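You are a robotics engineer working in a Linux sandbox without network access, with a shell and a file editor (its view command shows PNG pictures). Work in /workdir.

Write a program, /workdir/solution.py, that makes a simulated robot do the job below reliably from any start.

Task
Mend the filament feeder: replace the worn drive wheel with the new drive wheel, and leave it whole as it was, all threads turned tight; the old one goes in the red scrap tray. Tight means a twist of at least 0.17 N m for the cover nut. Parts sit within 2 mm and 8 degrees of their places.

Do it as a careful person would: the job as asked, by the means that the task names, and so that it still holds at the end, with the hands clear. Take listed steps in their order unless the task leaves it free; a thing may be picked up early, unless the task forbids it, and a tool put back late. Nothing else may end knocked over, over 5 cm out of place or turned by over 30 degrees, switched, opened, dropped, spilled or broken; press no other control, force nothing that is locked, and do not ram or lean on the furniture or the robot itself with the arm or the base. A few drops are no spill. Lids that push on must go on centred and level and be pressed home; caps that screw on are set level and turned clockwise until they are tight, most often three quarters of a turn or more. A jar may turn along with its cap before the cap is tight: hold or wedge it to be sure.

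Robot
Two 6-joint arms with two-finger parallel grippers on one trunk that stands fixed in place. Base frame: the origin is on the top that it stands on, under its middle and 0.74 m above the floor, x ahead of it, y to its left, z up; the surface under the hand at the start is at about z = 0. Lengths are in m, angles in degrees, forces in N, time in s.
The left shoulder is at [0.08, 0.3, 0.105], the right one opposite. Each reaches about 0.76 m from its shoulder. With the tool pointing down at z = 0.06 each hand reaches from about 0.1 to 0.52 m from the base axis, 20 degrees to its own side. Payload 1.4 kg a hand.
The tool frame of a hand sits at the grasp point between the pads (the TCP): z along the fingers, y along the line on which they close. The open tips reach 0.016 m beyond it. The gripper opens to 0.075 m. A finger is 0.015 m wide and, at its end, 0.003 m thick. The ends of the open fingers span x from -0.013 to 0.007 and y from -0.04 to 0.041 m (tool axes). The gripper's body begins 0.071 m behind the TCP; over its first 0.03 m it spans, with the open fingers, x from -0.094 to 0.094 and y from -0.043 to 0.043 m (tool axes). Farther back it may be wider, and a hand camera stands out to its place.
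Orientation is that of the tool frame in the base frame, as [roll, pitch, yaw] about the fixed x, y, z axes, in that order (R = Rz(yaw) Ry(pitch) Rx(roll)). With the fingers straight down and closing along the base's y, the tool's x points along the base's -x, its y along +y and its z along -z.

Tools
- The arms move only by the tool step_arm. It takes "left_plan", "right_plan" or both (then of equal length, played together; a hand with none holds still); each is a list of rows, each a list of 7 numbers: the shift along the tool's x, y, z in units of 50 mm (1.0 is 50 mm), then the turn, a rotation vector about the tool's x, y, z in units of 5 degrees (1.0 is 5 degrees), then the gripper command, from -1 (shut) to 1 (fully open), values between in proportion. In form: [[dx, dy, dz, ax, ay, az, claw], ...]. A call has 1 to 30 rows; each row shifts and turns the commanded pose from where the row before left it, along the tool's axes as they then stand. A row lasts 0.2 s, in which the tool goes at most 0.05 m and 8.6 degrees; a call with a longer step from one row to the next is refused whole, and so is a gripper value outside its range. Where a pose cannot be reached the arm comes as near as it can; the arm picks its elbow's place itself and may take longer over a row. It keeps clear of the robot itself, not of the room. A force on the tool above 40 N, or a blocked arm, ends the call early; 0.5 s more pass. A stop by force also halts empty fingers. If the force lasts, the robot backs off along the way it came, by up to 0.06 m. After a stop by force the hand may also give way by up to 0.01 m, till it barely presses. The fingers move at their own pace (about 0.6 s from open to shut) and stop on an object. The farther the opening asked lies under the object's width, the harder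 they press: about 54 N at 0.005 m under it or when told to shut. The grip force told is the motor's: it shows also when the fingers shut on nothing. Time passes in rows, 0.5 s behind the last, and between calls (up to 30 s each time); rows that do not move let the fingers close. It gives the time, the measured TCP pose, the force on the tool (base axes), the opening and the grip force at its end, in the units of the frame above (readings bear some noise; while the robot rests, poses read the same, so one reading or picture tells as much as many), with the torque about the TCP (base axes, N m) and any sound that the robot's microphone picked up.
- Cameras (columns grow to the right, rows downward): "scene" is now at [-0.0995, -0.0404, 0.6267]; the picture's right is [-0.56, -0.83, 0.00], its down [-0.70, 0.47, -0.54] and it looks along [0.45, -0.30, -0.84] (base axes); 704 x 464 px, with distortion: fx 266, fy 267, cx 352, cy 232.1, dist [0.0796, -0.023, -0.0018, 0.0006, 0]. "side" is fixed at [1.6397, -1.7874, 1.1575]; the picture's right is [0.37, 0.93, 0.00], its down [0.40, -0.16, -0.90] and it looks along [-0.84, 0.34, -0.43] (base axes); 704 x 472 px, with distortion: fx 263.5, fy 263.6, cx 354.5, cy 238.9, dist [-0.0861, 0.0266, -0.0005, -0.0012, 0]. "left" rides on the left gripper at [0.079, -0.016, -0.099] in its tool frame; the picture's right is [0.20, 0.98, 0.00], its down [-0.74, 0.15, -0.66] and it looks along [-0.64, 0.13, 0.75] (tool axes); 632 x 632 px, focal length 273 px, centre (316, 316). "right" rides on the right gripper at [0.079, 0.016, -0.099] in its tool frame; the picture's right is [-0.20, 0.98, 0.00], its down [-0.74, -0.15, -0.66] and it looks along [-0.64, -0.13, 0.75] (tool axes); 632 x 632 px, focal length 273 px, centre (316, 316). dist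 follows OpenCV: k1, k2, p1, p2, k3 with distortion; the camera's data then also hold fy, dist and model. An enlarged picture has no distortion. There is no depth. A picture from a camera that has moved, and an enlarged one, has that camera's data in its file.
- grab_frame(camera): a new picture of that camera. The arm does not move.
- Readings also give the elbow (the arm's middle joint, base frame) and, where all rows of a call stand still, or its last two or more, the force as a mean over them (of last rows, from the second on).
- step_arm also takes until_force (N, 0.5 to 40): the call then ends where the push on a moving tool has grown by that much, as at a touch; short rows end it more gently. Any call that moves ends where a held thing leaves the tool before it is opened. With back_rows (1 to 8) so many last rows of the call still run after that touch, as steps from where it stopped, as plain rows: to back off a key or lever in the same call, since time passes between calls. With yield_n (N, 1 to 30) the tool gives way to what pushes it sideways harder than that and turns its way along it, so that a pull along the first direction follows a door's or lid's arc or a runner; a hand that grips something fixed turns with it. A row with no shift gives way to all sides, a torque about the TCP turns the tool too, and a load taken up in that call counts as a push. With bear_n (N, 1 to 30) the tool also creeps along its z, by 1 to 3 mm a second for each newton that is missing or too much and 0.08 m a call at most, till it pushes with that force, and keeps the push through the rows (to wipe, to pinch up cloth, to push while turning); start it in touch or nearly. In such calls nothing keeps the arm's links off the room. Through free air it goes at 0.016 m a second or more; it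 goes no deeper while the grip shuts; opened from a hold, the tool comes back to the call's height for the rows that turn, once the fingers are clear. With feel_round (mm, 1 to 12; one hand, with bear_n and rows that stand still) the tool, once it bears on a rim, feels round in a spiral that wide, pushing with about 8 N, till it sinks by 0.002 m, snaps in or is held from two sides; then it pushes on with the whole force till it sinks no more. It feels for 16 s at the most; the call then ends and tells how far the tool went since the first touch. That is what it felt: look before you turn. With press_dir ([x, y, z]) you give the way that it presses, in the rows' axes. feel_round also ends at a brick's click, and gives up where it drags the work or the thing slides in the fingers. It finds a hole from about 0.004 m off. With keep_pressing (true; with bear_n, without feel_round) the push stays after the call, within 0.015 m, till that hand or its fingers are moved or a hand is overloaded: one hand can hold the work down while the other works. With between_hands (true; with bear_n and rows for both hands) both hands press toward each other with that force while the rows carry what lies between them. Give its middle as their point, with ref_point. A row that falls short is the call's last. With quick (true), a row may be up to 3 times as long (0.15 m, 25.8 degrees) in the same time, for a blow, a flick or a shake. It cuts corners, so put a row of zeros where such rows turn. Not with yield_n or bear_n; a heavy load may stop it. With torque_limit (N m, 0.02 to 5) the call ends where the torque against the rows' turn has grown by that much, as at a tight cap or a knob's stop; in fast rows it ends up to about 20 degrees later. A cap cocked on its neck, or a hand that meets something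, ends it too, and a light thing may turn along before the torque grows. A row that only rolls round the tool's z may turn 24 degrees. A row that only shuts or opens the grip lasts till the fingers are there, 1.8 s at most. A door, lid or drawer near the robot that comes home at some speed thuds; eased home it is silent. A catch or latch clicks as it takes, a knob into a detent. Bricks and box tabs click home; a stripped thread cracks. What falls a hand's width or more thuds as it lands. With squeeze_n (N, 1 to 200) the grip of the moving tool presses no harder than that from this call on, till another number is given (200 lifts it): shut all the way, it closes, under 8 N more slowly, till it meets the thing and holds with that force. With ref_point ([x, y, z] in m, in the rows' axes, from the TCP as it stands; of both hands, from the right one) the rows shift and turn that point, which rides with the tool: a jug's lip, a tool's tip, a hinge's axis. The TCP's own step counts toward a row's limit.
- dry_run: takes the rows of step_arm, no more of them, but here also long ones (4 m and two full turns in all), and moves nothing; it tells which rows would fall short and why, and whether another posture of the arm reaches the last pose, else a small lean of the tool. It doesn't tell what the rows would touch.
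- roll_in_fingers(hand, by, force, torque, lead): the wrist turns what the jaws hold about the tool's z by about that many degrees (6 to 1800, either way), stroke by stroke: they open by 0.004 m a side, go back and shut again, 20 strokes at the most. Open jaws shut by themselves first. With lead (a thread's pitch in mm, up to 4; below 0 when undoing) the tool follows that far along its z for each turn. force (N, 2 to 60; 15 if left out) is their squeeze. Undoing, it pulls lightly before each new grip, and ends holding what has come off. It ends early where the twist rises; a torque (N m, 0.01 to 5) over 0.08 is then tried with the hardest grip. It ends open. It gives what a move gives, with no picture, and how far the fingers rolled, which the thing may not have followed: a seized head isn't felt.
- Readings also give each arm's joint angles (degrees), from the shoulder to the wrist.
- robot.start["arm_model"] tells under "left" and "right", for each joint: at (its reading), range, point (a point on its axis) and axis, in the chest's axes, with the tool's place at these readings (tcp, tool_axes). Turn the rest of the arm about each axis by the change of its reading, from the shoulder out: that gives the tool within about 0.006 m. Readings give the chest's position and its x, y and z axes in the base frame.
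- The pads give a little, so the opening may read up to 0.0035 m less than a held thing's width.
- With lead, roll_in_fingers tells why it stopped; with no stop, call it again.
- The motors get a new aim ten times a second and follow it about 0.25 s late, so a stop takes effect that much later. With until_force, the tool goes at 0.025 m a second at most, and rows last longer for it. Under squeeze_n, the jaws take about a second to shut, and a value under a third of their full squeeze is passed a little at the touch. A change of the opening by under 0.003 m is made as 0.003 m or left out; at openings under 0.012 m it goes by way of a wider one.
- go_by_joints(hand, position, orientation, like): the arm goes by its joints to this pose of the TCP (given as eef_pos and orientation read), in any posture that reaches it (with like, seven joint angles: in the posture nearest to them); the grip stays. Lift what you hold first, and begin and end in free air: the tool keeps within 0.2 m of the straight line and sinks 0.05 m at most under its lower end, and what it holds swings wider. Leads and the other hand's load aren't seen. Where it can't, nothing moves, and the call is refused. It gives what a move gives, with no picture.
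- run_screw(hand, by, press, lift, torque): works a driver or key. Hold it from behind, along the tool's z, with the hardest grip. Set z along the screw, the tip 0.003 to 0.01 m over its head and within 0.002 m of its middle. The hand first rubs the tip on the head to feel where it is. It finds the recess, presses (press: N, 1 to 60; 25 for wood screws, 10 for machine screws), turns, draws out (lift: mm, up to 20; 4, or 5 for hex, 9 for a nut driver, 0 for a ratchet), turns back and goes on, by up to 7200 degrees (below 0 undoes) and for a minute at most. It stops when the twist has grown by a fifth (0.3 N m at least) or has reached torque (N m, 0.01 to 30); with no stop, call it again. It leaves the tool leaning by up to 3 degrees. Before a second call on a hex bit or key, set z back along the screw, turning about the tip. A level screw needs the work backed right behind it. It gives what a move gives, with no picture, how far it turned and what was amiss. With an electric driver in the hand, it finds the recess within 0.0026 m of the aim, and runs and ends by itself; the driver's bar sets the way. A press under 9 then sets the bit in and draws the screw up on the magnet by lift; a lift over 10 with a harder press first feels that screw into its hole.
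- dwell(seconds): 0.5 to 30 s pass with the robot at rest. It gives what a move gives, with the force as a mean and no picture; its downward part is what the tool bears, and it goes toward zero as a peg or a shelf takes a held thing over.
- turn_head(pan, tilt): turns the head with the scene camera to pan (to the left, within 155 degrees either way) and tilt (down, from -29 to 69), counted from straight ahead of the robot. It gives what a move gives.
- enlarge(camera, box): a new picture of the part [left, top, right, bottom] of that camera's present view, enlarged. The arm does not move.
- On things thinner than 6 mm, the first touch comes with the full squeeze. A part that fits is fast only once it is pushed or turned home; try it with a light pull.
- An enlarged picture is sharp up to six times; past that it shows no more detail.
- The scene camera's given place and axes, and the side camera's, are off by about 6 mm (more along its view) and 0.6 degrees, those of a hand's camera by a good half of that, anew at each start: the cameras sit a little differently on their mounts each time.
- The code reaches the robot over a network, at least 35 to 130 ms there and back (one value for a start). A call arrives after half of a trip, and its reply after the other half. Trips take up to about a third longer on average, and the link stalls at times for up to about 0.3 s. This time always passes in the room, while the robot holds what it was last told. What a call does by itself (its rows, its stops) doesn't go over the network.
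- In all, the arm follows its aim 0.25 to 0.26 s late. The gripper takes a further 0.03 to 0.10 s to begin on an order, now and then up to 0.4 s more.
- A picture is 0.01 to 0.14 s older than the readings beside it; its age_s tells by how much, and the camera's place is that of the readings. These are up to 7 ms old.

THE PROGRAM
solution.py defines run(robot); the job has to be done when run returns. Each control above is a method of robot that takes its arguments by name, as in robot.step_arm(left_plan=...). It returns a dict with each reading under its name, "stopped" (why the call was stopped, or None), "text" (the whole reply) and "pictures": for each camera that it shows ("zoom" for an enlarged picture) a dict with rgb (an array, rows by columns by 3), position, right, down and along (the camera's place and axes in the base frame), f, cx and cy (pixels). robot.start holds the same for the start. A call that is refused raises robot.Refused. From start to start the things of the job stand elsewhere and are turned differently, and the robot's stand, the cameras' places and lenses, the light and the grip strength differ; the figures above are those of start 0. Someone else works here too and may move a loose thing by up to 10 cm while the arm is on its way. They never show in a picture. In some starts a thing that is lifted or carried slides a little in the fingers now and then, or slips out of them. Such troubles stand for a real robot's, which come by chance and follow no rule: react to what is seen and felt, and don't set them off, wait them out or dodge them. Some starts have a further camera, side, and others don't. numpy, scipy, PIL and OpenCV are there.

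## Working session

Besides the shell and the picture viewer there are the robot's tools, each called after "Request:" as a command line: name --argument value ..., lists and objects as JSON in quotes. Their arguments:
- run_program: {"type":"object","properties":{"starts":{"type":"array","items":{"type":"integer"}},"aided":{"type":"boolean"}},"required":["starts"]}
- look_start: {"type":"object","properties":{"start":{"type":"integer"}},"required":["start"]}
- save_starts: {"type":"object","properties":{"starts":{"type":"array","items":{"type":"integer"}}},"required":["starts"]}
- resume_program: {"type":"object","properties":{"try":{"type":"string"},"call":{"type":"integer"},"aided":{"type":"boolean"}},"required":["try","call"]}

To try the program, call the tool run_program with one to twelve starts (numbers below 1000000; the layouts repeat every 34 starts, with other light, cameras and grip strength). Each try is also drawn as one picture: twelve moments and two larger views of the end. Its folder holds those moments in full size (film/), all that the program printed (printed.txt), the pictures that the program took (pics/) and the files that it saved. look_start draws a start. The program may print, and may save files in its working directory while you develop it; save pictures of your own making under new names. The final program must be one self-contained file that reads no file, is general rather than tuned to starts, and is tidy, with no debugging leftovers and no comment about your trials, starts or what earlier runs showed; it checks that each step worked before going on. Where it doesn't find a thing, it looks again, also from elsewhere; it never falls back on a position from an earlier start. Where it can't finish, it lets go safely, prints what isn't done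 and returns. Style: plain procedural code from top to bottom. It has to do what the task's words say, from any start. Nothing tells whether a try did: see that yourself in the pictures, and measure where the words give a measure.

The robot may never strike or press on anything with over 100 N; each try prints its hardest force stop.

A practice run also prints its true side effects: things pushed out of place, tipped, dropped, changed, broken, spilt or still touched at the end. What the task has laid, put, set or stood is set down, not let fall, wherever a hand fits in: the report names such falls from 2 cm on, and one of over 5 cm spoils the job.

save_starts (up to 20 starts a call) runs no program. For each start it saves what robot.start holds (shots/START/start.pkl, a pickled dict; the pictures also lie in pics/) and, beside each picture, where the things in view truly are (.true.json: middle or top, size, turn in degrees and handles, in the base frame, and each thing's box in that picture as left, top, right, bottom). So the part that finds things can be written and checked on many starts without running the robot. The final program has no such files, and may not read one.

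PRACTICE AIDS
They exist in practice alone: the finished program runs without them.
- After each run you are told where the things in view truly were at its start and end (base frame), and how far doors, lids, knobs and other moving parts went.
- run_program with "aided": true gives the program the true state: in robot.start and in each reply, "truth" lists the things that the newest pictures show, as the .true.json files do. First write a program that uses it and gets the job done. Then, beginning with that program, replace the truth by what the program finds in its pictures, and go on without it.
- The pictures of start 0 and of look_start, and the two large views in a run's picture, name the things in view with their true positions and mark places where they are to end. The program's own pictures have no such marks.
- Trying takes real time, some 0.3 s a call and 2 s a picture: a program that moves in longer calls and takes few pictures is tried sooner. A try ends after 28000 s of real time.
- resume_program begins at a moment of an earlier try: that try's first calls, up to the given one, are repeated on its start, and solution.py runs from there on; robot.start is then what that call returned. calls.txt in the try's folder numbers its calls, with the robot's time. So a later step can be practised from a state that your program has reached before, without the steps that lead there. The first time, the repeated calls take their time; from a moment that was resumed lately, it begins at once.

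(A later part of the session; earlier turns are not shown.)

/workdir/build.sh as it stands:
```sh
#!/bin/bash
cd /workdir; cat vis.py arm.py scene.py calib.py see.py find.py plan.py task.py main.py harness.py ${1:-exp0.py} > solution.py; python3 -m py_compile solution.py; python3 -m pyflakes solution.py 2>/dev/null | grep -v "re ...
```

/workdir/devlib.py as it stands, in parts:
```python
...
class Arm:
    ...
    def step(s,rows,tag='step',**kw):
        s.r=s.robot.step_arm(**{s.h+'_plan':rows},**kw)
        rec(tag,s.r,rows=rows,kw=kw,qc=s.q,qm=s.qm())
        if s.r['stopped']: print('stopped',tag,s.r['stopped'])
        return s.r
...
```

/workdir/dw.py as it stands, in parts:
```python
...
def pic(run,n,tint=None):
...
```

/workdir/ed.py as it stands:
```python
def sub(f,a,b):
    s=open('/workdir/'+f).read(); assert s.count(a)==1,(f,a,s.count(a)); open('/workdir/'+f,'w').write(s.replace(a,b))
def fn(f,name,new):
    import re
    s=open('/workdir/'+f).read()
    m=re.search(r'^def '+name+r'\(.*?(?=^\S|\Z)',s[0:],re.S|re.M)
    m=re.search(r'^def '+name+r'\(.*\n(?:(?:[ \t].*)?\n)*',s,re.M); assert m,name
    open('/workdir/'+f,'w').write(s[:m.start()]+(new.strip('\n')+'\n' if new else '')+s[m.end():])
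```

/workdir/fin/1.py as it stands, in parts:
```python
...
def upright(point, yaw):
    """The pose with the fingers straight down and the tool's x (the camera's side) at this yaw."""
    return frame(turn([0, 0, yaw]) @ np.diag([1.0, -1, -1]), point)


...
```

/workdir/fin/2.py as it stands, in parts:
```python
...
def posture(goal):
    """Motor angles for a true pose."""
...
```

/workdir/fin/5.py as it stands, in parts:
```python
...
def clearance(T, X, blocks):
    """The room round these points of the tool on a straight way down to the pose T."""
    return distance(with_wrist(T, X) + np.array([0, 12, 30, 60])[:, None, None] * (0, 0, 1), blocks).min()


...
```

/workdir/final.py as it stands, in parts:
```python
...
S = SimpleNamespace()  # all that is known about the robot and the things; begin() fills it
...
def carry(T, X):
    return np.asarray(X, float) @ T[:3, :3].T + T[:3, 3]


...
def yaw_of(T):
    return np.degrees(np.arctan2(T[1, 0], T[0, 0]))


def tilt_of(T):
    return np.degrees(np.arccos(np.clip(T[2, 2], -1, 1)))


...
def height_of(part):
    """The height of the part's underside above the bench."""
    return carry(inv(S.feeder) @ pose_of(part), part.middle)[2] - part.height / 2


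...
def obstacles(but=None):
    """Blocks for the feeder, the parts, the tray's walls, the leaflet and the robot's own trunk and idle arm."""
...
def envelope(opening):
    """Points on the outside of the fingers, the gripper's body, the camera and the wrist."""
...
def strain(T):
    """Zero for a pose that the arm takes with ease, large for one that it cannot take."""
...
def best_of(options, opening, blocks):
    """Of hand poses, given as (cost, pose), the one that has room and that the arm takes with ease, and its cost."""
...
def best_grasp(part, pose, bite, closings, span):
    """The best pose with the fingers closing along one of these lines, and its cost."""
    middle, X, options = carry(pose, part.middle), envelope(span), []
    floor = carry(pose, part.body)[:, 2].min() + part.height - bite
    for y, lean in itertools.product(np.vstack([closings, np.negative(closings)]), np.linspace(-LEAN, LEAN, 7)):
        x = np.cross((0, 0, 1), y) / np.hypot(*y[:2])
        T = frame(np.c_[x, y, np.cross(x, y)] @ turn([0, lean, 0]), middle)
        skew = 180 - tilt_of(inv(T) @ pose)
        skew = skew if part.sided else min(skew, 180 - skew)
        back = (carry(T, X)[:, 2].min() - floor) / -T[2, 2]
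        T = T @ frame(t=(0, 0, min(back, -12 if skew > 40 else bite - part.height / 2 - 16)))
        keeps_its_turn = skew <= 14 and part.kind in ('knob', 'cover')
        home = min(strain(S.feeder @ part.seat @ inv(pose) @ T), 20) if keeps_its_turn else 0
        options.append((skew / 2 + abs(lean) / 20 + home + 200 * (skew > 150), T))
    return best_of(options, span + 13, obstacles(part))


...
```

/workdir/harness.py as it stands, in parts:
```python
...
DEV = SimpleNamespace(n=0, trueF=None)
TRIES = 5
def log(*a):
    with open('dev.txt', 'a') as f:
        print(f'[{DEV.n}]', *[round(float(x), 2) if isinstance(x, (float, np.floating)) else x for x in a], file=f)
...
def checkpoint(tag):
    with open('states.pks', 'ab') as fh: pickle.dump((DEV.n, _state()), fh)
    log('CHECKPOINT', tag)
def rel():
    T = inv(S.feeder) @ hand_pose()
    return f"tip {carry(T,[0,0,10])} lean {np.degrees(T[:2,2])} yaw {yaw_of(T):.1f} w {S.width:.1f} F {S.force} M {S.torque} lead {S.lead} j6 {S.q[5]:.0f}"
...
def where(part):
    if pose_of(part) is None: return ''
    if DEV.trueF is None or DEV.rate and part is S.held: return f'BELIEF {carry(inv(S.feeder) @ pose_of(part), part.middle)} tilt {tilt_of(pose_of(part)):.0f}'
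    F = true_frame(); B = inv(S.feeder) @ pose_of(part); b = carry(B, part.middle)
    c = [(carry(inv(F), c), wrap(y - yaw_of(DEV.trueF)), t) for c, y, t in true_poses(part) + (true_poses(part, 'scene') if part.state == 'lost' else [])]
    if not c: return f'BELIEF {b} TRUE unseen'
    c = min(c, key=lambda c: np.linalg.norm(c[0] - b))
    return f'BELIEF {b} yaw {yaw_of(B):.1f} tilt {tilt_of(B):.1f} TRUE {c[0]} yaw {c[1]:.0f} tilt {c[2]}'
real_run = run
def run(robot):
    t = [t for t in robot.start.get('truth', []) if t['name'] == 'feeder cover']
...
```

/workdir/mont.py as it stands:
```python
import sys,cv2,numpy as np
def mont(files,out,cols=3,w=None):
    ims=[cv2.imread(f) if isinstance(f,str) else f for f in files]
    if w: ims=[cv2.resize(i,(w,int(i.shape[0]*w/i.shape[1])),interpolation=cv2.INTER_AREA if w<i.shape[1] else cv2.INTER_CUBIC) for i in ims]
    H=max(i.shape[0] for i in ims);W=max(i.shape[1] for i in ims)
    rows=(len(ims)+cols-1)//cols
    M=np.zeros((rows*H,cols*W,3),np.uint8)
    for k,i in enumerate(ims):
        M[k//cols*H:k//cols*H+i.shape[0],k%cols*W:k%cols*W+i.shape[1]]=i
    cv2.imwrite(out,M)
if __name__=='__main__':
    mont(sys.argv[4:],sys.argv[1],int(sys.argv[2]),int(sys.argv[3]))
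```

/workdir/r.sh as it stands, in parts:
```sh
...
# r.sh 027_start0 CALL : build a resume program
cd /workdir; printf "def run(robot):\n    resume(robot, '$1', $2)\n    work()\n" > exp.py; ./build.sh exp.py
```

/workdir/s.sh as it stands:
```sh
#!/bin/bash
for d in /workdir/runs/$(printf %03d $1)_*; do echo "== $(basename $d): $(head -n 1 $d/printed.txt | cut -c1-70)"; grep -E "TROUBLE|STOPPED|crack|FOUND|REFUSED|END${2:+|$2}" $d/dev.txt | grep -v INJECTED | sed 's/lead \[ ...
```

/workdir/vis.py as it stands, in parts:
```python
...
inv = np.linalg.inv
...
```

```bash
    """Runs the nut down its stud and tightens it."""
    reach_round(nut, over_feeder(nut_point(nut), 100))
    for _ in range(16):
        starting, due = nut.rise > THREAD - .5, nut.rise == 0
        point, by = regrip_nut(nut, 1, GENTLE)
        sink = min(by / 360, nut.rise)
        spin(point - (0, 0, 5 * starting), by, -sink)
        nut.rise -= sink
        if starting and comes_up():
            draw_up(nut)
            raise Trouble('a cover nut did not take the thread')
        if (due or S.torque[2] > SNUG and nut.rise < 2) and tighten(nut):
            return leave(nut, 'fitted')
    leave(nut, 'lost')
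    raise Trouble('a cover nut does not get tight')


# ---------------------------------------------------------------- The job

TRIES = 8  # for each step


def lies_in_tray(part):
    x, y, z = np.abs(carry(inv(S.tray) @ pose_of(part), part.middle))
    return part is not S.held and x < 66 and y < 46 and z < 24


def scrap(part):
    """Lays the part in the tray unless it is there, and looks at it there."""
    if part.state == 'lost':
        find(part)
    if just_found(part):
        find_tray()
        if lies_in_tray(part):
            return
    if not lies_in_tray(part):
        fetch(part, LEAN)
        if not S.held:
            raise Trouble(f'the {part.name} is back on the shaft')
        find_tray()
        see_held()
        options = [(np.hypot(x, y) / 10, T) for x, y, z in grid(range(-36, 37, 18), (-18, 0, 18), [3])
                   for _, T in ways_to_lay(part, S.tray @ flat(x, y, z), 20)]
        set_down(part, best_of(options, part.width + 13, obstacles())[0])
    look_at(carry(part.pose, (0, 0, 20)), backs=(-15, 15))
    if recognise(part, part.pose) is None:
        part.state = 'lost'
        raise Trouble(f'the {part.name} is not in the tray')


def remove(part):
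    """Takes a part off and lays it on the bench, or the worn wheel in the tray."""
    if part.state == 'lost':
        find(part)
    if part.state == 'fitted' and part.kind == 'nut':
        unscrew(part)
    elif part.state == 'fitted':
        take_hold(part)
        draw_up(part)
    if part is S.worn:
        return scrap(part)
    if not S.held and distance(carry(part.pose, part.body), [block(S.feeder, slab(62, 36, 0, 30, 99))]).min() < 10:
        pick_up(part)
    if S.held:
        park(part)
    if part.state == 'lost':
        raise Trouble(f'the {part.name} is not where it was laid')


def put_on(part):
    """Sets the held part on its pin, as far down as it goes at once, and lets go."""
    if part.kind in ('bearing', 'knob'):
        grip(0, squeeze_n=HARDEST)
        push_down(part, thread_on(part, 3.5, (7, 15, 23, 30)), part.seat[2, 3] - 2 * (part is S.knob))
    elif part.kind == 'nut':
        start_nut(part)
    else:
        push_down(part, thread_on(part, 7, (12,)), max(part.seat[2, 3], 52))
    leave(part, 'fitted')


def refit(part):
    """Puts a part in its place and makes it fast, and looks whether it sits right."""
    fetch(part)
    if S.held:
        put_on(part)
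    if part.kind == 'nut':
        screw_on(part)
    if part is S.knob and 'snap' not in S.heard:
        press_home(part)
    home = part.seat[2, 3]
    for slack in (1.5, 1.8, 2.1, 2.4):
        level = level_of(part)
        if level is None:
            part.state = 'lost'
            raise Trouble(f'the {part.name} is not in its place')
        part.rise = max(level - home, 0)
        if part.rise < slack:
            return
        if part.kind == 'nut':
            break
        if part.kind == 'wheel' and part.rise > 6:
            seat_wheel(part, level)
        else:
            take_hold(part)
            push_down(part, S.feeder, home - 2)
        leave(part, 'fitted')
    raise Trouble(f'the {part.name} does not go home')


def persist(step, *part):
    """Does a step, and after trouble does it again from where things then stand."""
    for tries_left in reversed(range(TRIES)):
        try:
            if S.held and S.held.state == 'fitted':
                leave(S.held, 'fitted')
            return step(*part)
        except Trouble as trouble:
            if not tries_left:
                raise
            print(f'Trying again, as {trouble}.')


def withdraw():
    """Takes the open hand away from the feeder and the tray."""
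    grip(75)
    poses = [before_shoulder(230, heading) for heading in range(-45, 46, 15)]
    room = [min(norm(gap(T, thing)[:2]) for thing in (S.feeder, S.tray) if thing is not None) for T in poses]
    go_over(best_of([(-min(r, 200) / 10, T) for r, T in zip(room, poses)], 75, obstacles())[0])


def let_go_safely():
    """Sets down what the hand holds, leaving it on its pin if it is on one, and draws back."""
    for _ in range(3):
        try:
            if S.held and S.held.state == 'fitted':
                leave(S.held, 'fitted')
            elif S.held:
                park(S.held)
            return withdraw()
        except (Trouble, S.robot.Refused) as trouble:
            print(f'While drawing back: {trouble}.')


def begin(robot):
    """Sets up what is known at the start. S.shunned lists hand poses that have just failed."""
    vars(S).clear()
    S.robot, S.start, S.reply = robot, robot.start, robot.start
    S.hand = S.held = S.feeder = S.tray = S.leaflet = None
    S.tint, S.heard, S.shunned = {}, '', []
    S.has_head, S.scene_view = 'head pan, tilt' in robot.start, inv(camera_pose(robot.start['pictures']['scene']))
    S.shoulders = {hand: (np.array(arm['point'][0]) * (1, 1, 0) + robot.start['chest position']) * 1000
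                   for hand, arm in robot.start['arm_model'].items()}
    list_parts()
    S.todo = [(remove, part) for part in (S.knob, *S.nuts, S.cover, S.bearing, S.worn)]
    S.todo += [(refit, part) for part in (S.new, S.bearing, S.cover, *S.nuts, S.knob)] + [(scrap, S.worn)]


def run(robot):
    begin(robot)
    try:
        find_feeder()
        persist(measure_up)
        persist(find_tray)
        persist(find, S.new)
        while S.todo:
            persist(*S.todo[0])
            del S.todo[0]
        print('The feeder is mended and the worn wheel is in the scrap tray.')
    except (Trouble, Hopeless, robot.Refused, np.linalg.LinAlgError) as reason:
        print(f'Stopped, as {reason}. Not done:', ', '.join(f'{step.__name__} the {part.name}' for step, part in S.todo))
    if S.feeder is not None:
        let_go_safely()
E
cd /workdir && cat fin/[1-7].py > final.py && python3 -m py_compile final.py && awk 'length>120 {print FILENAME": "FNR": "length}' final.py; wc final.py
cat > cmp.py <<'E'
import ast, difflib, re
def load(src):
    t=ast.parse(src); out={}
    class Strip(ast.NodeTransformer):
        def visit_Expr(s,n):
            v=n.value
            if isinstance(v,ast.Constant) or isinstance(v,ast.Call) and getattr(v.func,'id','') in('log','checkpoint'): return None
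            return n
    for n in Strip().visit(t).body:
        if isinstance(n,ast.ClassDef) or isinstance(n,(ast.Import,ast.ImportFrom)): continue
        k=n.name if isinstance(n,ast.FunctionDef) else ast.unparse(n.targets[0])
        out[k]=ast.unparse(n)
    return out
old=''.join(open(f+'.py').read() for f in 'vis arm scene calib see find plan task main'.split())
old=old.replace('np.linalg.norm','norm').replace('Rot.','Rotation.')
old=re.sub(r'(?<![\w.])height\(','height_of(',old)
a,b=load(old),load(open('final.py').read())
print('only old',[k for k in a if k not in b]); print('only new',[k for k in b if k not in a])
print('differ',[k for k in a if k in b and a[k]!=b[k]])
import builtins, symtable
src=open('final.py').read(); st=symtable.symtable(src,'f','exec'); G={s.get_name() for s in st.get_symbols() if s.is_assigned() or s.is_imported() or s.is_namespace()}
def walk(t):
    for s in t.get_symbols():
        if s.is_global() and s.is_referenced() and s.get_name() not in G and not hasattr(builtins,s.get_name()): print('UNDEFINED',t.get_name(),s.get_name())
        if t.get_type()=='function' and s.is_local() and s.get_name() in G: print('shadow',t.get_name(),s.get_name())
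    for c in t.get_children(): walk(c)
walk(st)
for n in ast.parse(src).body:
    if isinstance(n,ast.FunctionDef):
        L={x.id for x in ast.walk(n) if isinstance(x,ast.Name) and isinstance(x.ctx,ast.Load)}
        u={x.id for x in ast.walk(n) if isinstance(x,ast.Name) and isinstance(x.ctx,ast.Store)}|{x.arg for x in n.args.args}
        if u-L-{'_'}: print('unused',n.name,u-L-{'_'})
names={x.id for x in ast.walk(ast.parse(src)) if isinstance(x,ast.Name) and isinstance(x.ctx,ast.Load)}
print('unused globals',G-names)
E
python3 cmp.py
```

```text
final.py: 1809: 121
 1811 11376 80151 final.py
only old ['inv', 'soften', 'relearn', '(CRUISE, LEAN)']
only new ['heading_of', 'eye_of', 'hide_arm', 'misfit', 'fit_on_pin', 'CRUISE', 'LEAN', 'contour_scores', 'THREAD', '(SNUG, TIGHT, AMPLE)', 'nut_point']
differ ['rim', 'outline', 'visible', 'search', 'fit', 'fingers', 'tool_of', 'posture', 'wrap', 'travel', 'settle', 'see_fingers', 'calibrate', 'take_up_play', 'make_part', 'list_parts', 'pose_of', 'picture', 'see_feeder', 'see_part', 'level_of', 'likely_poses', 'facing', 'confirm', 'face_feeder', 'go_over', 'best_grasp', 'look_at', 'free_spot', 'before_shoulder', 'sightings', 'over_feeder', 'measure_up', 'close_on', 'take_hold', 'regrip_nut', 'unscrew', 'pick_up', 'scrap', 'start_nut', 'tighten', 'screw_on', 'remove', 'refit', 'persist', 'withdraw', 'begin', 'run']
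shadow flat x
shadow flat y
shadow flat z
shadow shifted x
shadow carry X
shadow ramp x
shadow grid xs
shadow border z
shadow slab z
shadow drum r
shadow drum z
shadow rim r
shadow rim z
shadow fingers z
shadow fingers x
shadow fingers y
shadow fingers r
shadow fingers X
shadow make_part colour
shadow list_parts x
shadow rows_between rows
shadow send rows
shadow pixels X
shadow pixels z
shadow ground z
shadow sample X
shadow paint X
shadow likeness colour
shadow likeness r
shadow shade colour
shadow tint_of X
shadow hide_arm X
shadow picture X
shadow zoom_on X
shadow match colour
shadow match z
shadow match X
shadow genexpr x
shadow outline X
shadow visible X
shadow visible colour
shadow edge_scores colour
shadow find_edges colour
shadow find_edges r
shadow jacobian z
shadow search x
shadow fit x
shadow see_fingers X
shadow misfit x
shadow calibrate x
shadow calibrate r
shadow fit_on_pin X
shadow level_of z
shadow block X
shadow obstacles X
shadow obstacles x
shadow obstacles y
shadow distance X
shadow envelope z
shadow envelope x
shadow envelope y
shadow with_wrist X
shadow clearance X
shadow go_over X
shadow best_of X
shadow best_grasp X
shadow best_grasp y
shadow best_grasp x
shadow free_spot X
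shadow measure_up X
shadow edge_fields x
shadow contour X
shadow could_lie z
shadow contour_scores X
shadow likely_poses colour
shadow shows_hole z
shadow genexpr r
shadow lies_in_tray x
shadow lies_in_tray y
shadow lies_in_tray z
shadow scrap x
shadow scrap y
shadow scrap z
shadow withdraw r
unused globals {'run'}
```

```bash
cd /workdir && mkdir -p old && mv vis.py arm.py scene.py calib.py see.py find.py plan.py task.py main.py old/ && sed -i "s#open(f+'.py')#open('old/'+f+'.py')#; /print('shadow'/d" cmp.py && rm -r fin && python3 - <<'E'
from ed import *
sub('final.py', """        print(f'Stopped, as {reason}. Not done:', ', '.join(f'{step.__name__} the {part.name}' for step, part in S.todo))
""", """        undone = ', '.join(f'{step.__name__} the {part.name}' for step, part in S.todo)
        print(f'Stopped, as {reason}. Not done: {undone}.')
""")
sub('harness.py', "TRIES = 5\n", "")
sub('harness.py', "real_run = run\n", '''def traced(name, tell):
    inner = globals()[name]
    def f(*a, **k):
        try: r = inner(*a, **k)
        except Trouble as t:
            if name in ('remove', 'refit'): log('TROUBLE', t, *map(where, a)); checkpoint('trouble')
            raise
        out = tell(r, *a)
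        if out is not None: log(*out)
        return r
    f.__name__ = name; globals()[name] = f
import sys
traced('fit', lambda r, p, T0, bodies, *a: ('feeder', r[1]['share'], r[1]['count'], r[1].get('x')) if len(bodies) > 10 else None)
traced('see_part', lambda r, p, part, *a: ('see', part.name, r[1], carry(inv(S.feeder) @ r[0], part.middle), round(tilt_of(r[0]))))
traced('see_held', lambda r: ('held', carry(S.held.grasp, S.held.middle), np.degrees(S.held.grasp[:2, 2]), S.width))
traced('level_of', lambda r, part: ('level', part.name, r))
traced('match', lambda r, ps, marks, *a: ('match', marks[0][0], r[1], r[0][:2, 3], yaw_of(r[0])))
traced('likely_poses', lambda r, p, part, *a: ('likely', part.name, [(carry(inv(S.feeder) @ T, part.middle).round().tolist(), round(tilt_of(T))) for T in r]))
traced('find', lambda r, part: ('FOUND', part.name, where(part)))
traced('free_spot', lambda r, part: ('spot', part.name, carry(inv(S.feeder), r[:3, 3])))
traced('travel', lambda r, *a: (sys._getframe(2).f_code.co_name, height_of(S.held) if S.held else '-', rel()) if S.feeder is not None else None)
traced('close_on', lambda r, part, *a: ('closed', part.name, rel()))
traced('tighten', lambda r, *a: ('tight', r))
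traced('remove', lambda r, *a: checkpoint('next'))
traced('refit', lambda r, *a: checkpoint('next'))
real_run = run
''')
open('build.sh','w').write('#!/bin/bash\ncd /workdir; cat final.py harness.py ${1:-exp0.py} > solution.py; python3 -m py_compile solution.py\n')
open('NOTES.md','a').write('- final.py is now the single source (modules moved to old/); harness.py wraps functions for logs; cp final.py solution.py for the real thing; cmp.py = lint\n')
E
cat r.sh s.sh l.sh; head -20 dw.py; python3 cmp.py | tail -3; awk 'length>120' final.py; cp final.py solution.py
```

```text
#!/bin/bash
# r.sh 027_start0 CALL : build a resume program
cd /workdir; printf "def run(robot):\n    resume(robot, '$1', $2)\n    work()\n" > exp.py; ./build.sh exp.py
#!/bin/bash
for d in /workdir/runs/$(printf %03d $1)_*; do echo "== $(basename $d): $(head -n 1 $d/printed.txt | cut -c1-70)"; grep -E "TROUBLE|STOPPED|crack|FOUND|REFUSED|END${2:+|$2}" $d/dev.txt | grep -v INJECTED | sed 's/lead \[[^]]*\]//; s/  */ /g; s/\[ /[/g; s/the commanded pose is now the measured one//; s/(the readings are from after the stop)//; s/\([0-9]\)\.[0-9]*/\1/g; s/ yaw -*[0-9]*//g; s/TROUBLE the/T/; s/BELIEF //; s/ \]/]/g' | cut -c1-${3:-150} | awk '{k=$2 $3 $4 $5 $6 $7; c[k]++; if (c[k]<=3) print}'; done
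#!/bin/bash
# l.sh 030_start39 from to [exclude]
awk -F'[][]' "\$2>=$2 && \$2<=$3" /workdir/runs/$1/dev.txt | sed 's/lead \[[^]]*\]//; s/play \[.*//; s/  */ /g; s/\[ /[/g; s/\.0\([],]\)/\1/g' | grep -Ev "${4:-^$}" | cut -c1-${5:-190}
import os
os.chdir('/workdir')
exec('\n'.join(open(f+'.py').read() for f in ('vis','arm','scene','calib','see','find','plan','task')))
from lg import load
from mont import mont
def log(*a): print(*a)
_L={}
import pickle
def pic(run,n,tint=None):
    if run not in _L: _L[run]=load(run)
    e=[e for e in _L[run] if e['n']<=n and 'file' in e][-1]
    import copy; S.shunned=[]; S.has_head=True; vars(S).update(copy.deepcopy(e['S'])); S.heard=''
    S.start=pickle.load(open(e['dir']+'/start.pkl','rb'))
    S.reply=([S.start]+[r for r in _L[run] if r['n']<e['n'] and r['name']=='step_arm'])[-1]
    z=dict(e['cam']); z['rgb']=cv2.imread(e['dir']+'/'+e['file'])[...,::-1].copy()
    S.robot=SimpleNamespace(enlarge=lambda **k: dict(pictures=dict(zoom=z)))
    if tint is not None: S.tint=tint
    p=picture(e['kw']['camera'],e['kw']['box']); p['e']=e; p['q']=getattr(S,'q',None)
    old = S.parts; held = S.held; list_parts()
    for a, b in zip(old, S.parts):
only new ['heading_of', 'eye_of', 'hide_arm', 'misfit', 'fit_on_pin', 'CRUISE', 'LEAN', 'contour_scores', 'THREAD', '(SNUG, TIGHT, AMPLE)', 'nut_point']
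differ ['rim', 'outline', 'visible', 'search', 'fit', 'fingers', 'tool_of', 'posture', 'wrap', 'travel', 'settle', 'see_fingers', 'calibrate', 'take_up_play', 'make_part', 'list_parts', 'pose_of', 'picture', 'see_feeder', 'see_part', 'level_of', 'likely_poses', 'facing', 'confirm', 'face_feeder', 'go_over', 'best_grasp', 'look_at', 'free_spot', 'before_shoulder', 'sightings', 'over_feeder', 'measure_up', 'close_on', 'take_hold', 'regrip_nut', 'unscrew', 'pick_up', 'scrap', 'start_nut', 'tighten', 'screw_on', 'remove', 'refit', 'persist', 'withdraw', 'begin', 'run']
unused globals {'run'}
```

```bash
cd /workdir && sed -i "s#^exec(.*#exec(open('final.py').read())#" dw.py && cmp final.py solution.py
```

```text
(no output)
```

Request:
run_program --starts '[200,201,202,203,204,205,206,207,208,209,210,211]'

```text
start 200: the program ran to its end; ended at 1452 s after 667 calls; force stops 0; side effects: none; picture: runs/043_start200/film.png
truly, at the start (base frame, m): new drive wheel middle [0.392, -0.355, 0.009], turned 160.0 degrees; feeder cover middle [0.337, -0.197, 0.074], turned -42.0 degrees; cover nut middle [0.303, -0.166, 0.085], turned -42.0 degrees; cover nut middle [0.371, -0.228, 0.085], turned -42.0 degrees; feed knob middle [0.337, -0.197, 0.089], turned -42.0 degrees; worn drive wheel middle [0.337, -0.197, 0.051], turned -42.0 degrees; red scrap tray top [0.497, -0.221, 0.003], turned 49.0 degrees; red scrap tray middle [0.497, -0.221, 0.015], turned 49.0 degrees; masking tape middle [0.202, 0.43, 0.013], turned -42.0 degrees; leaflet middle [0.565, 0.007, 0.133], turned -36.0 degrees
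truly, at the end (base frame, m): feeder cover middle [0.337, -0.198, 0.074], turned -42.0 degrees; cover nut middle [0.303, -0.166, 0.085], turned 93.0 degrees; cover nut middle [0.371, -0.228, 0.085], turned 74.0 degrees; feed knob middle [0.337, -0.197, 0.089], turned -42.0 degrees; worn drive wheel middle [0.499, -0.222, 0.013], turned 53.0 degrees; red scrap tray top [0.497, -0.221, 0.003], turned 49.0 degrees; masking tape middle [0.202, 0.43, 0.013], turned -42.0 degrees; red scrap tray middle [0.497, -0.221, 0.015], turned 49.0 degrees; leaflet middle [0.565, 0.007, 0.133], turned -36.0 degrees
The feeder is mended and the worn wheel is in the scrap tray.

start 201: the program ran to its end; ended at 1482 s after 679 calls; force stops 0; side effects: none; picture: runs/043_start201/film.png
truly, at the start (base frame, m): new drive wheel middle [0.305, -0.186, 0.009], turned -125.0 degrees; feeder cover middle [0.224, -0.122, 0.074], turned -31.0 degrees; cover nut middle [0.185, -0.098, 0.085], turned -31.0 degrees; cover nut middle [0.264, -0.146, 0.085], turned -31.0 degrees; feed knob middle [0.224, -0.122, 0.089], turned -31.0 degrees; red scrap tray top [0.354, -0.293, 0.003], turned 55.0 degrees; red scrap tray middle [0.354, -0.293, 0.015], turned 55.0 degrees; leaflet middle [0.371, 0.038, 0.133], turned -27.0 degrees
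truly, at the end (base frame, m): new drive wheel middle [0.224, -0.122, 0.051], turned -150.0 degrees; feeder cover middle [0.225, -0.121, 0.074], turned -31.0 degrees; cover nut middle [0.185, -0.098, 0.085], turned 123.0 degrees; cover nut middle [0.264, -0.146, 0.085], turned 101.0 degrees; feed knob middle [0.224, -0.122, 0.089], turned -32.0 degrees; worn drive wheel middle [0.352, -0.296, 0.013], turned 58.0 degrees; red scrap tray top [0.354, -0.293, 0.003], turned 55.0 degrees; leaflet middle [0.371, 0.038, 0.133], turned -27.0 degrees; red scrap tray middle [0.354, -0.293, 0.015], turned 55.0 degrees
The feeder is mended and the worn wheel is in the scrap tray.

start 202: the program ran to its end; ended at 1517 s after 707 calls; force stops 0; side effects: none; picture: runs/043_start202/film.png
truly, at the start (base frame, m): new drive wheel middle [0.333, -0.349, 0.009], turned -103.0 degrees; feeder cover middle [0.368, -0.203, 0.074], turned -38.0 degrees; cover nut middle [0.332, -0.175, 0.085], turned -38.0 degrees; cover nut middle [0.405, -0.232, 0.085], turned -38.0 degrees; feed knob middle [0.368, -0.203, 0.089], turned -38.0 degrees; worn drive wheel middle [0.368, -0.203, 0.051], turned -38.0 degrees; red scrap tray top [0.511, -0.418, 0.003], turned 177.0 degrees; masking tape middle [0.191, 0.413, 0.013], turned -38.0 degrees; red scrap tray middle [0.511, -0.418, 0.015], turned 177.0 degrees; leaflet middle [0.551, -0.08, 0.133], turned -27.0 degrees
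truly, at the end (base frame, m): feeder cover middle [0.368, -0.204, 0.074], turned -38.0 degrees; cover nut middle [0.332, -0.175, 0.085], turned 68.0 degrees; cover nut middle [0.405, -0.232, 0.085], turned 25.0 degrees; feed knob middle [0.368, -0.203, 0.089], turned -39.0 degrees; worn drive wheel middle [0.496, -0.417, 0.013], turned -3.0 degrees; red scrap tray top [0.511, -0.418, 0.003], turned 177.0 degrees; masking tape middle [0.191, 0.413, 0.013], turned -38.0 degrees; red scrap tray middle [0.511, -0.418, 0.015], turned 177.0 degrees
Trying again, as the new wheel is not where it was.
The feeder is mended and the worn wheel is in the scrap tray.

start 203: the program ran to its end; ended at 1480 s after 642 calls; force stops 0; side effects: none; picture: runs/043_start203/film.png
truly, at the start (base frame, m): new drive wheel middle [0.186, 0.136, 0.009], turned -26.0 degrees; feeder cover middle [0.284, 0.186, 0.074], turned -130.0 degrees; cover nut middle [0.314, 0.221, 0.085], turned -130.0 degrees; cover nut middle [0.254, 0.151, 0.085], turned -130.0 degrees; feed knob middle [0.284, 0.186, 0.089], turned -130.0 degrees; red scrap tray top [0.22, -0.014, 0.003], turned -139.0 degrees; notepad middle [0.248, -0.399, 0.004], turned -42.0 degrees; leaflet middle [0.51, 0.017, 0.133], turned -136.0 degrees; red scrap tray middle [0.22, -0.014, 0.015], turned -139.0 degrees
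truly, at the end (base frame, m): feeder cover middle [0.283, 0.186, 0.074], turned -130.0 degrees; cover nut middle [0.314, 0.221, 0.085], turned -177.0 degrees; cover nut middle [0.254, 0.151, 0.085], turned -152.0 degrees; feed knob middle [0.284, 0.186, 0.089], turned -131.0 degrees; worn drive wheel middle [0.221, -0.011, 0.013], turned -138.0 degrees; red scrap tray top [0.22, -0.014, 0.003], turned -139.0 degrees; notepad middle [0.248, -0.399, 0.004], turned -42.0 degrees; leaflet middle [0.51, 0.017, 0.133], turned -136.0 degrees; red scrap tray middle [0.22, -0.014, 0.015], turned -139.0 degrees
The feeder is mended and the worn wheel is in the scrap tray.

start 204: the program ran to its end; ended at 1484 s after 679 calls; force stops 0; side effects: none; picture: runs/043_start204/film.png
truly, at the start (base frame, m): new drive wheel middle [0.256, -0.086, 0.009], turned -29.0 degrees; feeder cover middle [0.322, -0.212, 0.074], turned -52.0 degrees; cover nut middle [0.294, -0.175, 0.085], turned -52.0 degrees; cover nut middle [0.35, -0.248, 0.085], turned -52.0 degrees; feed knob middle [0.322, -0.212, 0.089], turned -52.0 degrees; red scrap tray top [0.51, -0.366, 0.003], turned -79.0 degrees; red scrap tray middle [0.51, -0.366, 0.015], turned -79.0 degrees; masking tape middle [0.301, 0.429, 0.013], turned -52.0 degrees; leaflet middle [0.59, -0.065, 0.133], turned -46.0 degrees
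truly, at the end (base frame, m): feeder cover middle [0.322, -0.211, 0.074], turned -52.0 degrees; cover nut middle [0.294, -0.175, 0.085], turned 75.0 degrees; cover nut middle [0.35, -0.248, 0.085], turned 70.0 degrees; feed knob middle [0.322, -0.212, 0.089], turned -53.0 degrees; worn drive wheel middle [0.508, -0.37, 0.013], turned -80.0 degrees; red scrap tray top [0.51, -0.366, 0.003], turned -79.0 degrees; masking tape middle [0.301, 0.429, 0.013], turned -52.0 degrees; red scrap tray middle [0.51, -0.366, 0.015], turned -79.0 degrees
Trying again, as the worn wheel left the fingers.
The feeder is mended and the worn wheel is in the scrap tray.

start 205: the program ran to its end; ended at 1455 s after 678 calls; force stops 0; side effects: none; picture: runs/043_start205/film.png
truly, at the start (base frame, m): new drive wheel middle [0.444, -0.439, 0.009], turned -134.0 degrees; feeder cover middle [0.353, -0.233, 0.074], turned -39.0 degrees; cover nut middle [0.317, -0.204, 0.085], turned -39.0 degrees; cover nut middle [0.388, -0.262, 0.085], turned -39.0 degrees; feed knob middle [0.353, -0.233, 0.089], turned -39.0 degrees; red scrap tray top [0.527, -0.343, 0.003], turned 7.0 degrees; red scrap tray middle [0.527, -0.343, 0.015], turned 7.0 degrees; masking tape middle [0.19, 0.387, 0.013], turned -39.0 degrees; leaflet middle [0.598, -0.048, 0.133], turned -37.0 degrees
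truly, at the end (base frame, m): feeder cover middle [0.353, -0.233, 0.074], turned -40.0 degrees; cover nut middle [0.317, -0.204, 0.085], turned 76.0 degrees; cover nut middle [0.388, -0.262, 0.085], turned 38.0 degrees; feed knob middle [0.353, -0.233, 0.089], turned -40.0 degrees; worn drive wheel middle [0.508, -0.347, 0.013], turned 6.0 degrees; red scrap tray top [0.527, -0.343, 0.003], turned 7.0 degrees; masking tape middle [0.19, 0.387, 0.013], turned -39.0 degrees; red scrap tray middle [0.527, -0.343, 0.015], turned 7.0 degrees; leaflet middle [0.598, -0.048, 0.133], turned -37.0 degrees
The feeder is mended and the worn wheel is in the scrap tray.

start 206: the program ran to its end; ended at 1494 s after 677 calls; force stops 0; side effects: none; picture: runs/043_start206/film.png
truly, at the start (base frame, m): new drive wheel middle [0.297, -0.226, 0.009], turned -136.0 degrees; feeder cover middle [0.295, -0.07, 0.074], turned -7.0 degrees; cover nut middle [0.249, -0.065, 0.085], turned -7.0 degrees; cover nut middle [0.34, -0.076, 0.085], turned -7.0 degrees; feed knob middle [0.295, -0.07, 0.089], turned -7.0 degrees; red scrap tray top [0.579, -0.163, 0.003], turned -69.0 degrees; leaflet middle [0.334, 0.096, 0.133], turned -7.0 degrees; red scrap tray middle [0.579, -0.163, 0.015], turned -69.0 degrees; notepad middle [0.802, 0.222, 0.004], turned 81.0 degrees
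truly, at the end (base frame, m): feeder cover middle [0.294, -0.07, 0.074], turned -6.0 degrees; cover nut middle [0.249, -0.065, 0.085], turned 97.0 degrees; cover nut middle [0.34, -0.076, 0.085], turned -12.0 degrees; feed knob middle [0.295, -0.07, 0.089], turned -53.0 degrees; worn drive wheel middle [0.58, -0.163, 0.013], turned 128.0 degrees; red scrap tray top [0.58, -0.163, 0.003], turned -69.0 degrees; leaflet middle [0.334, 0.096, 0.133], turned -7.0 degrees; notepad middle [0.802, 0.222, 0.004], turned 81.0 degrees
Trying again, as the bearing left the fingers.
The feeder is mended and the worn wheel is in the scrap tray.

start 207: the program ran to its end; ended at 1436 s after 682 calls; force stops 0; side effects: none; picture: runs/043_start207/film.png
truly, at the start (base frame, m): new drive wheel middle [0.196, 0.101, 0.009], turned -111.0 degrees; feeder cover middle [0.311, 0.17, 0.074], turned -133.0 degrees; cover nut middle [0.342, 0.204, 0.085], turned -133.0 degrees; cover nut middle [0.28, 0.136, 0.085], turned -133.0 degrees; feed knob middle [0.311, 0.17, 0.089], turned -133.0 degrees; red scrap tray top [0.238, -0.037, 0.003], turned -147.0 degrees; notepad middle [0.252, -0.413, 0.004], turned -45.0 degrees; red scrap tray middle [0.238, -0.037, 0.015], turned -147.0 degrees; leaflet middle [0.572, 0.017, 0.133], turned -134.0 degrees
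truly, at the end (base frame, m): feeder cover middle [0.311, 0.171, 0.074], turned -133.0 degrees; cover nut middle [0.342, 0.204, 0.085], turned -72.0 degrees; cover nut middle [0.28, 0.136, 0.085], turned -24.0 degrees; feed knob middle [0.311, 0.17, 0.089], turned -132.0 degrees; worn drive wheel middle [0.24, -0.032, 0.013], turned -146.0 degrees; red scrap tray top [0.238, -0.037, 0.003], turned -147.0 degrees; notepad middle [0.252, -0.413, 0.004], turned -45.0 degrees; red scrap tray middle [0.238, -0.037, 0.015], turned -147.0 degrees; leaflet middle [0.572, 0.017, 0.133], turned -134.0 degrees
The feeder is mended and the worn wheel is in the scrap tray.

start 208: the program ran to its end; ended at 1521 s after 711 calls; force stops 0; side effects: none; picture: runs/043_start208/film.png
truly, at the start (base frame, m): new drive wheel middle [0.399, -0.126, 0.009], turned 8.0 degrees; feeder cover middle [0.377, -0.199, 0.074], turned -35.0 degrees; cover nut middle [0.339, -0.173, 0.085], turned -35.0 degrees; cover nut middle [0.414, -0.226, 0.085], turned -35.0 degrees; feed knob middle [0.377, -0.199, 0.089], turned -35.0 degrees; worn drive wheel middle [0.377, -0.199, 0.051], turned -35.0 degrees; red scrap tray top [0.486, -0.306, 0.003], turned -37.0 degrees; red scrap tray middle [0.486, -0.306, 0.015], turned -37.0 degrees; masking tape middle [0.166, 0.407, 0.013], turned -35.0 degrees; leaflet middle [0.552, 0.067, 0.133], turned -29.0 degrees
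truly, at the end (base frame, m): feeder cover middle [0.376, -0.199, 0.074], turned -36.0 degrees; cover nut middle [0.339, -0.173, 0.085], turned 53.0 degrees; cover nut middle [0.414, -0.226, 0.085], turned 37.0 degrees; feed knob middle [0.377, -0.199, 0.089], turned -35.0 degrees; worn drive wheel middle [0.482, -0.304, 0.013], turned -36.0 degrees; red scrap tray top [0.486, -0.306, 0.003], turned -37.0 degrees; masking tape middle [0.166, 0.407, 0.013], turned -35.0 degrees; leaflet middle [0.552, 0.067, 0.133], turned -29.0 degrees; red scrap tray middle [0.486, -0.306, 0.015], turned -37.0 degrees
The feeder is mended and the worn wheel is in the scrap tray.

start 209: the program ran to its end; ended at 1496 s after 687 calls; force stops 0; side effects: none; picture: runs/043_start209/film.png
truly, at the start (base frame, m): new drive wheel middle [0.48, -0.178, 0.009], turned -28.0 degrees; feeder cover middle [0.368, -0.195, 0.074], turned 148.0 degrees; cover nut middle [0.407, -0.219, 0.085], turned 148.0 degrees; cover nut middle [0.329, -0.171, 0.085], turned 148.0 degrees; feed knob middle [0.368, -0.195, 0.089], turned 148.0 degrees; worn drive wheel middle [0.368, -0.195, 0.051], turned 148.0 degrees; red scrap tray top [0.238, -0.079, 0.003], turned -51.0 degrees; leaflet middle [0.313, -0.495, 0.133], turned 157.0 degrees; red scrap tray middle [0.238, -0.079, 0.015], turned -51.0 degrees
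truly, at the end (base frame, m): new drive wheel middle [0.368, -0.195, 0.051], turned -87.0 degrees; ball bearing middle [0.368, -0.195, 0.065], turned 58.0 degrees; feeder cover middle [0.368, -0.195, 0.074], turned 148.0 degrees; cover nut middle [0.407, -0.219, 0.085], turned -120.0 degrees; cover nut middle [0.329, -0.171, 0.085], turned -114.0 degrees; feed knob middle [0.368, -0.195, 0.089], turned 148.0 degrees; worn drive wheel middle [0.237, -0.077, 0.013], turned -52.0 degrees; red scrap tray top [0.238, -0.079, 0.003], turned -51.0 degrees; leaflet middle [0.313, -0.495, 0.133], turned 157.0 degrees; red scrap tray middle [0.238, -0.079, 0.015], turned -51.0 degrees
Trying again, as the bearing is not where it was.
The feeder is mended and the worn wheel is in the scrap tray.

start 210: the program ran to its end; ended at 1452 s after 675 calls; force stops 0; side effects: none; picture: runs/043_start210/film.png
truly, at the start (base frame, m): new drive wheel middle [0.414, -0.46, 0.009], turned 122.0 degrees; feeder cover middle [0.313, -0.211, 0.074], turned -48.0 degrees; cover nut middle [0.282, -0.177, 0.085], turned -48.0 degrees; cover nut middle [0.344, -0.245, 0.085], turned -48.0 degrees; feed knob middle [0.313, -0.211, 0.089], turned -48.0 degrees; red scrap tray top [0.502, -0.304, 0.003], turned -53.0 degrees; red scrap tray middle [0.502, -0.304, 0.015], turned -53.0 degrees; masking tape middle [0.245, 0.426, 0.013], turned -48.0 degrees; leaflet middle [0.483, -0.005, 0.133], turned -49.0 degrees
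truly, at the end (base frame, m): new drive wheel middle [0.313, -0.211, 0.051], turned 74.0 degrees; feeder cover middle [0.313, -0.211, 0.074], turned -48.0 degrees; cover nut middle [0.282, -0.177, 0.085], turned 94.0 degrees; cover nut middle [0.344, -0.245, 0.085], turned -43.0 degrees; feed knob middle [0.313, -0.211, 0.089], turned -48.0 degrees; worn drive wheel middle [0.502, -0.308, 0.013], turned -55.0 degrees; red scrap tray top [0.502, -0.304, 0.003], turned -53.0 degrees; masking tape middle [0.245, 0.426, 0.013], turned -48.0 degrees; leaflet middle [0.483, -0.005, 0.133], turned -49.0 degrees; red scrap tray middle [0.502, -0.304, 0.015], turned -53.0 degrees
The feeder is mended and the worn wheel is in the scrap tray.

start 211: the program ran to its end; ended at 1466 s after 652 calls; force stops 0; side effects: none; picture: runs/043_start211/film.png
truly, at the start (base frame, m): new drive wheel middle [0.171, 0.21, 0.009], turned -132.0 degrees; feeder cover middle [0.296, 0.201, 0.074], turned -120.0 degrees; cover nut middle [0.319, 0.241, 0.085], turned -120.0 degrees; cover nut middle [0.273, 0.161, 0.085], turned -120.0 degrees; feed knob middle [0.296, 0.201, 0.089], turned -120.0 degrees; red scrap tray top [0.187, -0.015, 0.003], turned 53.0 degrees; notepad middle [0.362, -0.381, 0.004], turned -32.0 degrees; leaflet middle [0.565, 0.078, 0.133], turned -133.0 degrees; red scrap tray middle [0.187, -0.015, 0.015], turned 53.0 degrees; pen pot middle [0.223, -0.671, 0.049], turned -120.0 degrees
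truly, at the end (base frame, m): feeder cover middle [0.296, 0.201, 0.074], turned -120.0 degrees; cover nut middle [0.319, 0.241, 0.085], turned 23.0 degrees; cover nut middle [0.273, 0.161, 0.085], turned 24.0 degrees; feed knob middle [0.296, 0.201, 0.089], turned -120.0 degrees; worn drive wheel middle [0.187, -0.015, 0.013], turned 53.0 degrees; red scrap tray top [0.187, -0.015, 0.003], turned 53.0 degrees; notepad middle [0.362, -0.381, 0.004], turned -32.0 degrees; red scrap tray middle [0.187, -0.015, 0.015], turned 53.0 degrees; leaflet middle [0.565, 0.078, 0.133], turned -133.0 degrees; pen pot middle [0.223, -0.671, 0.049], turned -120.0 degrees
The feeder is mended and the worn wheel is in the scrap tray.
```

View /workdir/runs/043_start206/film.png

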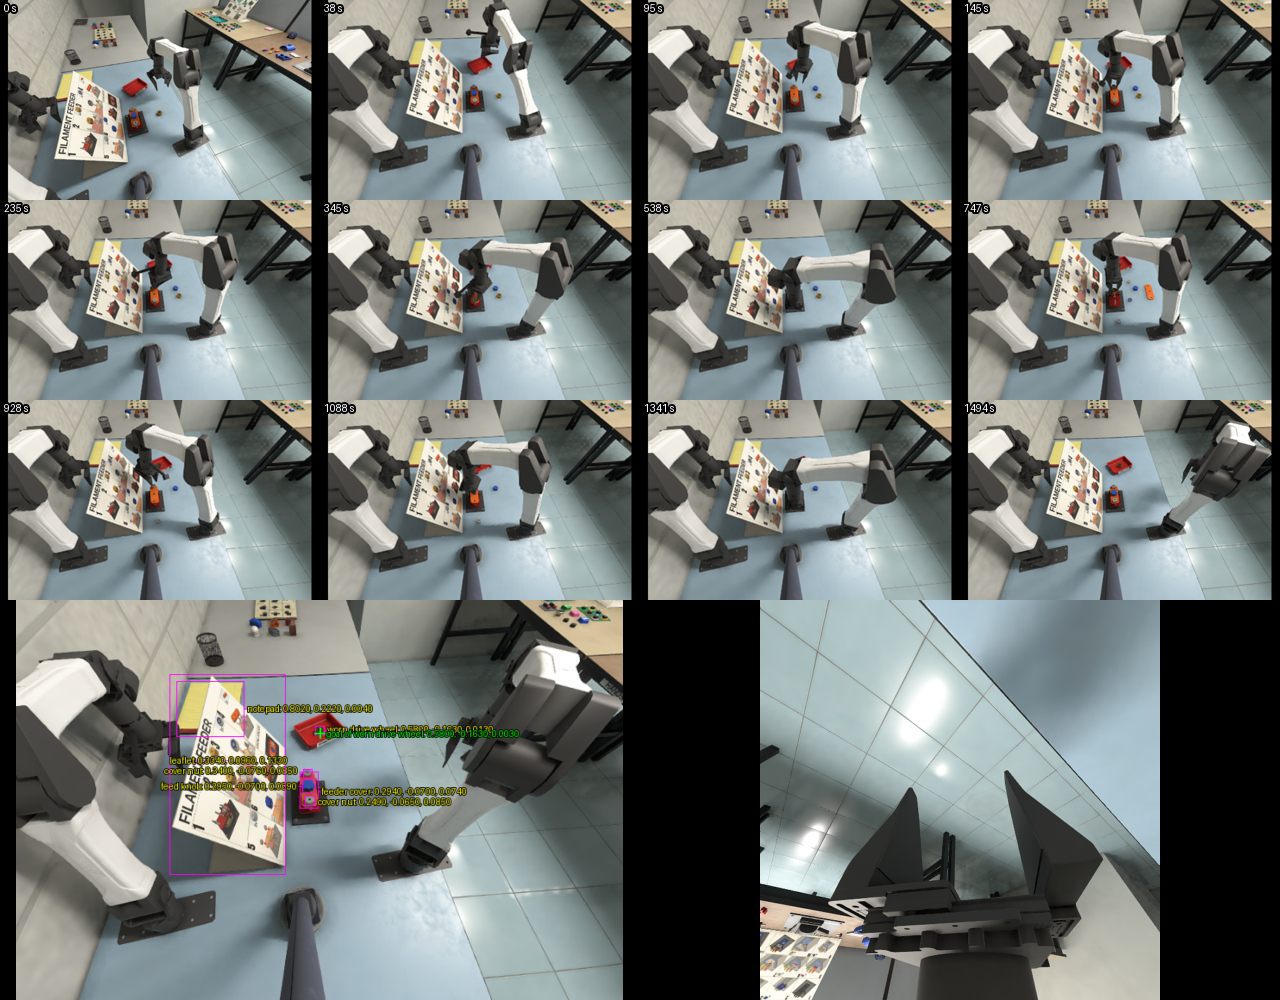

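```bash
cd /workdir && cp final.py final_v1.py && python3 - <<'E'
from ed import *
sub('final.py', """    middle, X, options = carry(pose, part.middle), envelope(span), []
""", """    middle, X, blocks, options = carry(pose, part.middle), envelope(span), obstacles(part), []
""")
sub('final.py', """        keeps_its_turn = skew <= 14 and part.kind in ('knob', 'cover')
        home = min(strain(S.feeder @ part.seat @ inv(pose) @ T), 20) if keeps_its_turn else 0
        options.append((skew / 2 + abs(lean) / 20 + home + 200 * (skew > 150), T))
    return best_of(options, span + 13, obstacles(part))
""", """        cost = skew / 2 + abs(lean) / 20 + 200 * (skew > 150)
        if part.kind in ('knob', 'cover'):
            # These go back turned as they were, so the same grasp has to serve at the feeder.
            at_feeder = S.feeder @ part.seat @ inv(pose) @ T
            cost += min(best_of([(0, at_feeder)], span + 13, blocks)[1], 20) if skew < 14 else 20
        options.append((cost, T))
    return best_of(options, span + 13, blocks)
""")
sub('harness.py', "traced('tighten'", """traced('best_of', lambda r, options, opening, blocks: ('choice', [round(float(best_of([o], opening, blocks)[1]), 1) for o in options]) if sys._getframe(2).f_code.co_name == 'thread_on' and len(options) < 9 else None)
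traced('tighten'""")
E
cat > t206.py <<'E'
exec(open('dw.py').read())
E
./build.sh; grep -n "def best_grasp" -A22 final.py
```

```text
979:def best_grasp(part, pose, bite, closings, span):
980-    """The best pose with the fingers closing along one of these lines, and its cost."""
981-    middle, X, blocks, options = carry(pose, part.middle), envelope(span), obstacles(part), []
982-    floor = carry(pose, part.body)[:, 2].min() + part.height - bite
983-    for y, lean in itertools.product(np.vstack([closings, np.negative(closings)]), np.linspace(-LEAN, LEAN, 7)):
984-        x = np.cross((0, 0, 1), y) / np.hypot(*y[:2])
985-        T = frame(np.c_[x, y, np.cross(x, y)] @ turn([0, lean, 0]), middle)
986-        skew = 180 - tilt_of(inv(T) @ pose)
987-        skew = skew if part.sided else min(skew, 180 - skew)
988-        back = (carry(T, X)[:, 2].min() - floor) / -T[2, 2]
989-        T = T @ frame(t=(0, 0, min(back, -12 if skew > 40 else bite - part.height / 2 - 16)))
990-        cost = skew / 2 + abs(lean) / 20 + 200 * (skew > 150)
991-        if part.kind in ('knob', 'cover'):
992-            # These go back turned as they were, so the same grasp has to serve at the feeder.
993-            at_feeder = S.feeder @ part.seat @ inv(pose) @ T
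994-            cost += min(best_of([(0, at_feeder)], span + 13, blocks)[1], 20) if skew < 14 else 20
995-        options.append((cost, T))
996-    return best_of(options, span + 13, blocks)
997-
998-
999-def grasp_for(part, pose, bite):
1000-    """The hand's pose for taking a part, as near along its axis as there is room; the fingers reach over it by bite."""
1001-    axis, across = pose[:3, 2], np.cross(pose[:3, 2], (0, 0, 1))
```

```bash
cd /workdir && grep -n "knob" runs/042_start104/dev.txt | tail -12 | cut -c1-150; cat > t206.py <<'E'
exec(open('dw.py').read())
np.set_printoptions(suppress=True,precision=1,linewidth=200)
p=pic('42.104',685)
k=S.knob; S.held=None; print(k.state)
X=envelope(45); B=obstacles(k)
for yaw in range(0,360,20):
    T=S.feeder@upright((0,0,100),yaw)
    print(yaw, round(best_of([(0,T)],45,B)[1],1), round(clearance(T,X,B),1), round(strain(T),1), posture(T)[5].round())
E
python3 t206.py
```

```text
346:[669] see feed knob 0.93 146 [ 1.49 -1.25 -1.98  0.1   0.05 -8.48]
347:[674] closed feed knob tip [-81.06 107.57   5.19] lean [0.17 0.41] yaw 40.3 w 31.0 F [-0.7  0.1 -0.3] M [ 0.01  0.04 -0.01] lead [-0.09  0.9   0.1
348:[676] see feed knob 0.99 79 [0.12 0.17 0.06 0.15 0.07 9.06]
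350:[676] CHECKPOINT feed knob held
351:[679] see feed knob 0.96 75 [ 0.12  0.04  0.12  0.05 -0.06  0.06]
356:[692] aimed feed knob tip [ -0.74  -0.28 101.12] lean [ 0.5  -0.03] yaw 39.5 w 30.6 F [-0.1 -0.4 -1.1] M [-0.01 -0.03  0.01] lead [ 0.13  0.02 -0.
364:[702] see feed knob 0.88 144 [ 0.18 -0.4   0.29  0.07 -0.03 -9.21]
365:[702] see feed knob 0.87 144 [ 0.24 -0.39 -2.59  0.06 -0.12 -9.2 ]
366:[702] see feed knob 0.87 142 [  0.24  -0.41  -5.48  -0.04   0.04 -18.18]
367:[702] see feed knob 0.84 137 [ 0.47 -0.22 -8.34  0.05 -0.15  8.67]
368:[702] see feed knob 0.88 144 [ 0.24 -0.36  0.01  0.09 -0.01 -0.26]
369:[702] level feed knob 0.88 81.3 BELIEF [ 0.  0. 89.] tilt 0
loose
0 10.7 5.0 0.8 46.0
20 10.5 5.0 0.5 28.0
40 10.2 5.0 0.2 10.0
60 12.2 4.5 0.1 -7.0
80 10.4 5.0 0.4 -25.0
100 10.7 5.0 0.7 -43.0
120 13.1 4.5 1.0 -62.0
140 11.3 5.0 1.3 -81.0
160 11.7 5.0 1.7 -101.0
180 207.9 5.0 198.0 -122.0
200 649.5 5.0 639.5 -144.0
220 1106.4 5.0 1096.4 -167.0
240 1178.4 4.5 1166.3 170.0
260 717.9 5.0 707.9 147.0
280 273.9 5.0 263.9 125.0
300 13.8 4.5 1.7 104.0
320 11.4 5.0 1.4 84.0
340 11.1 5.0 1.1 64.0
```

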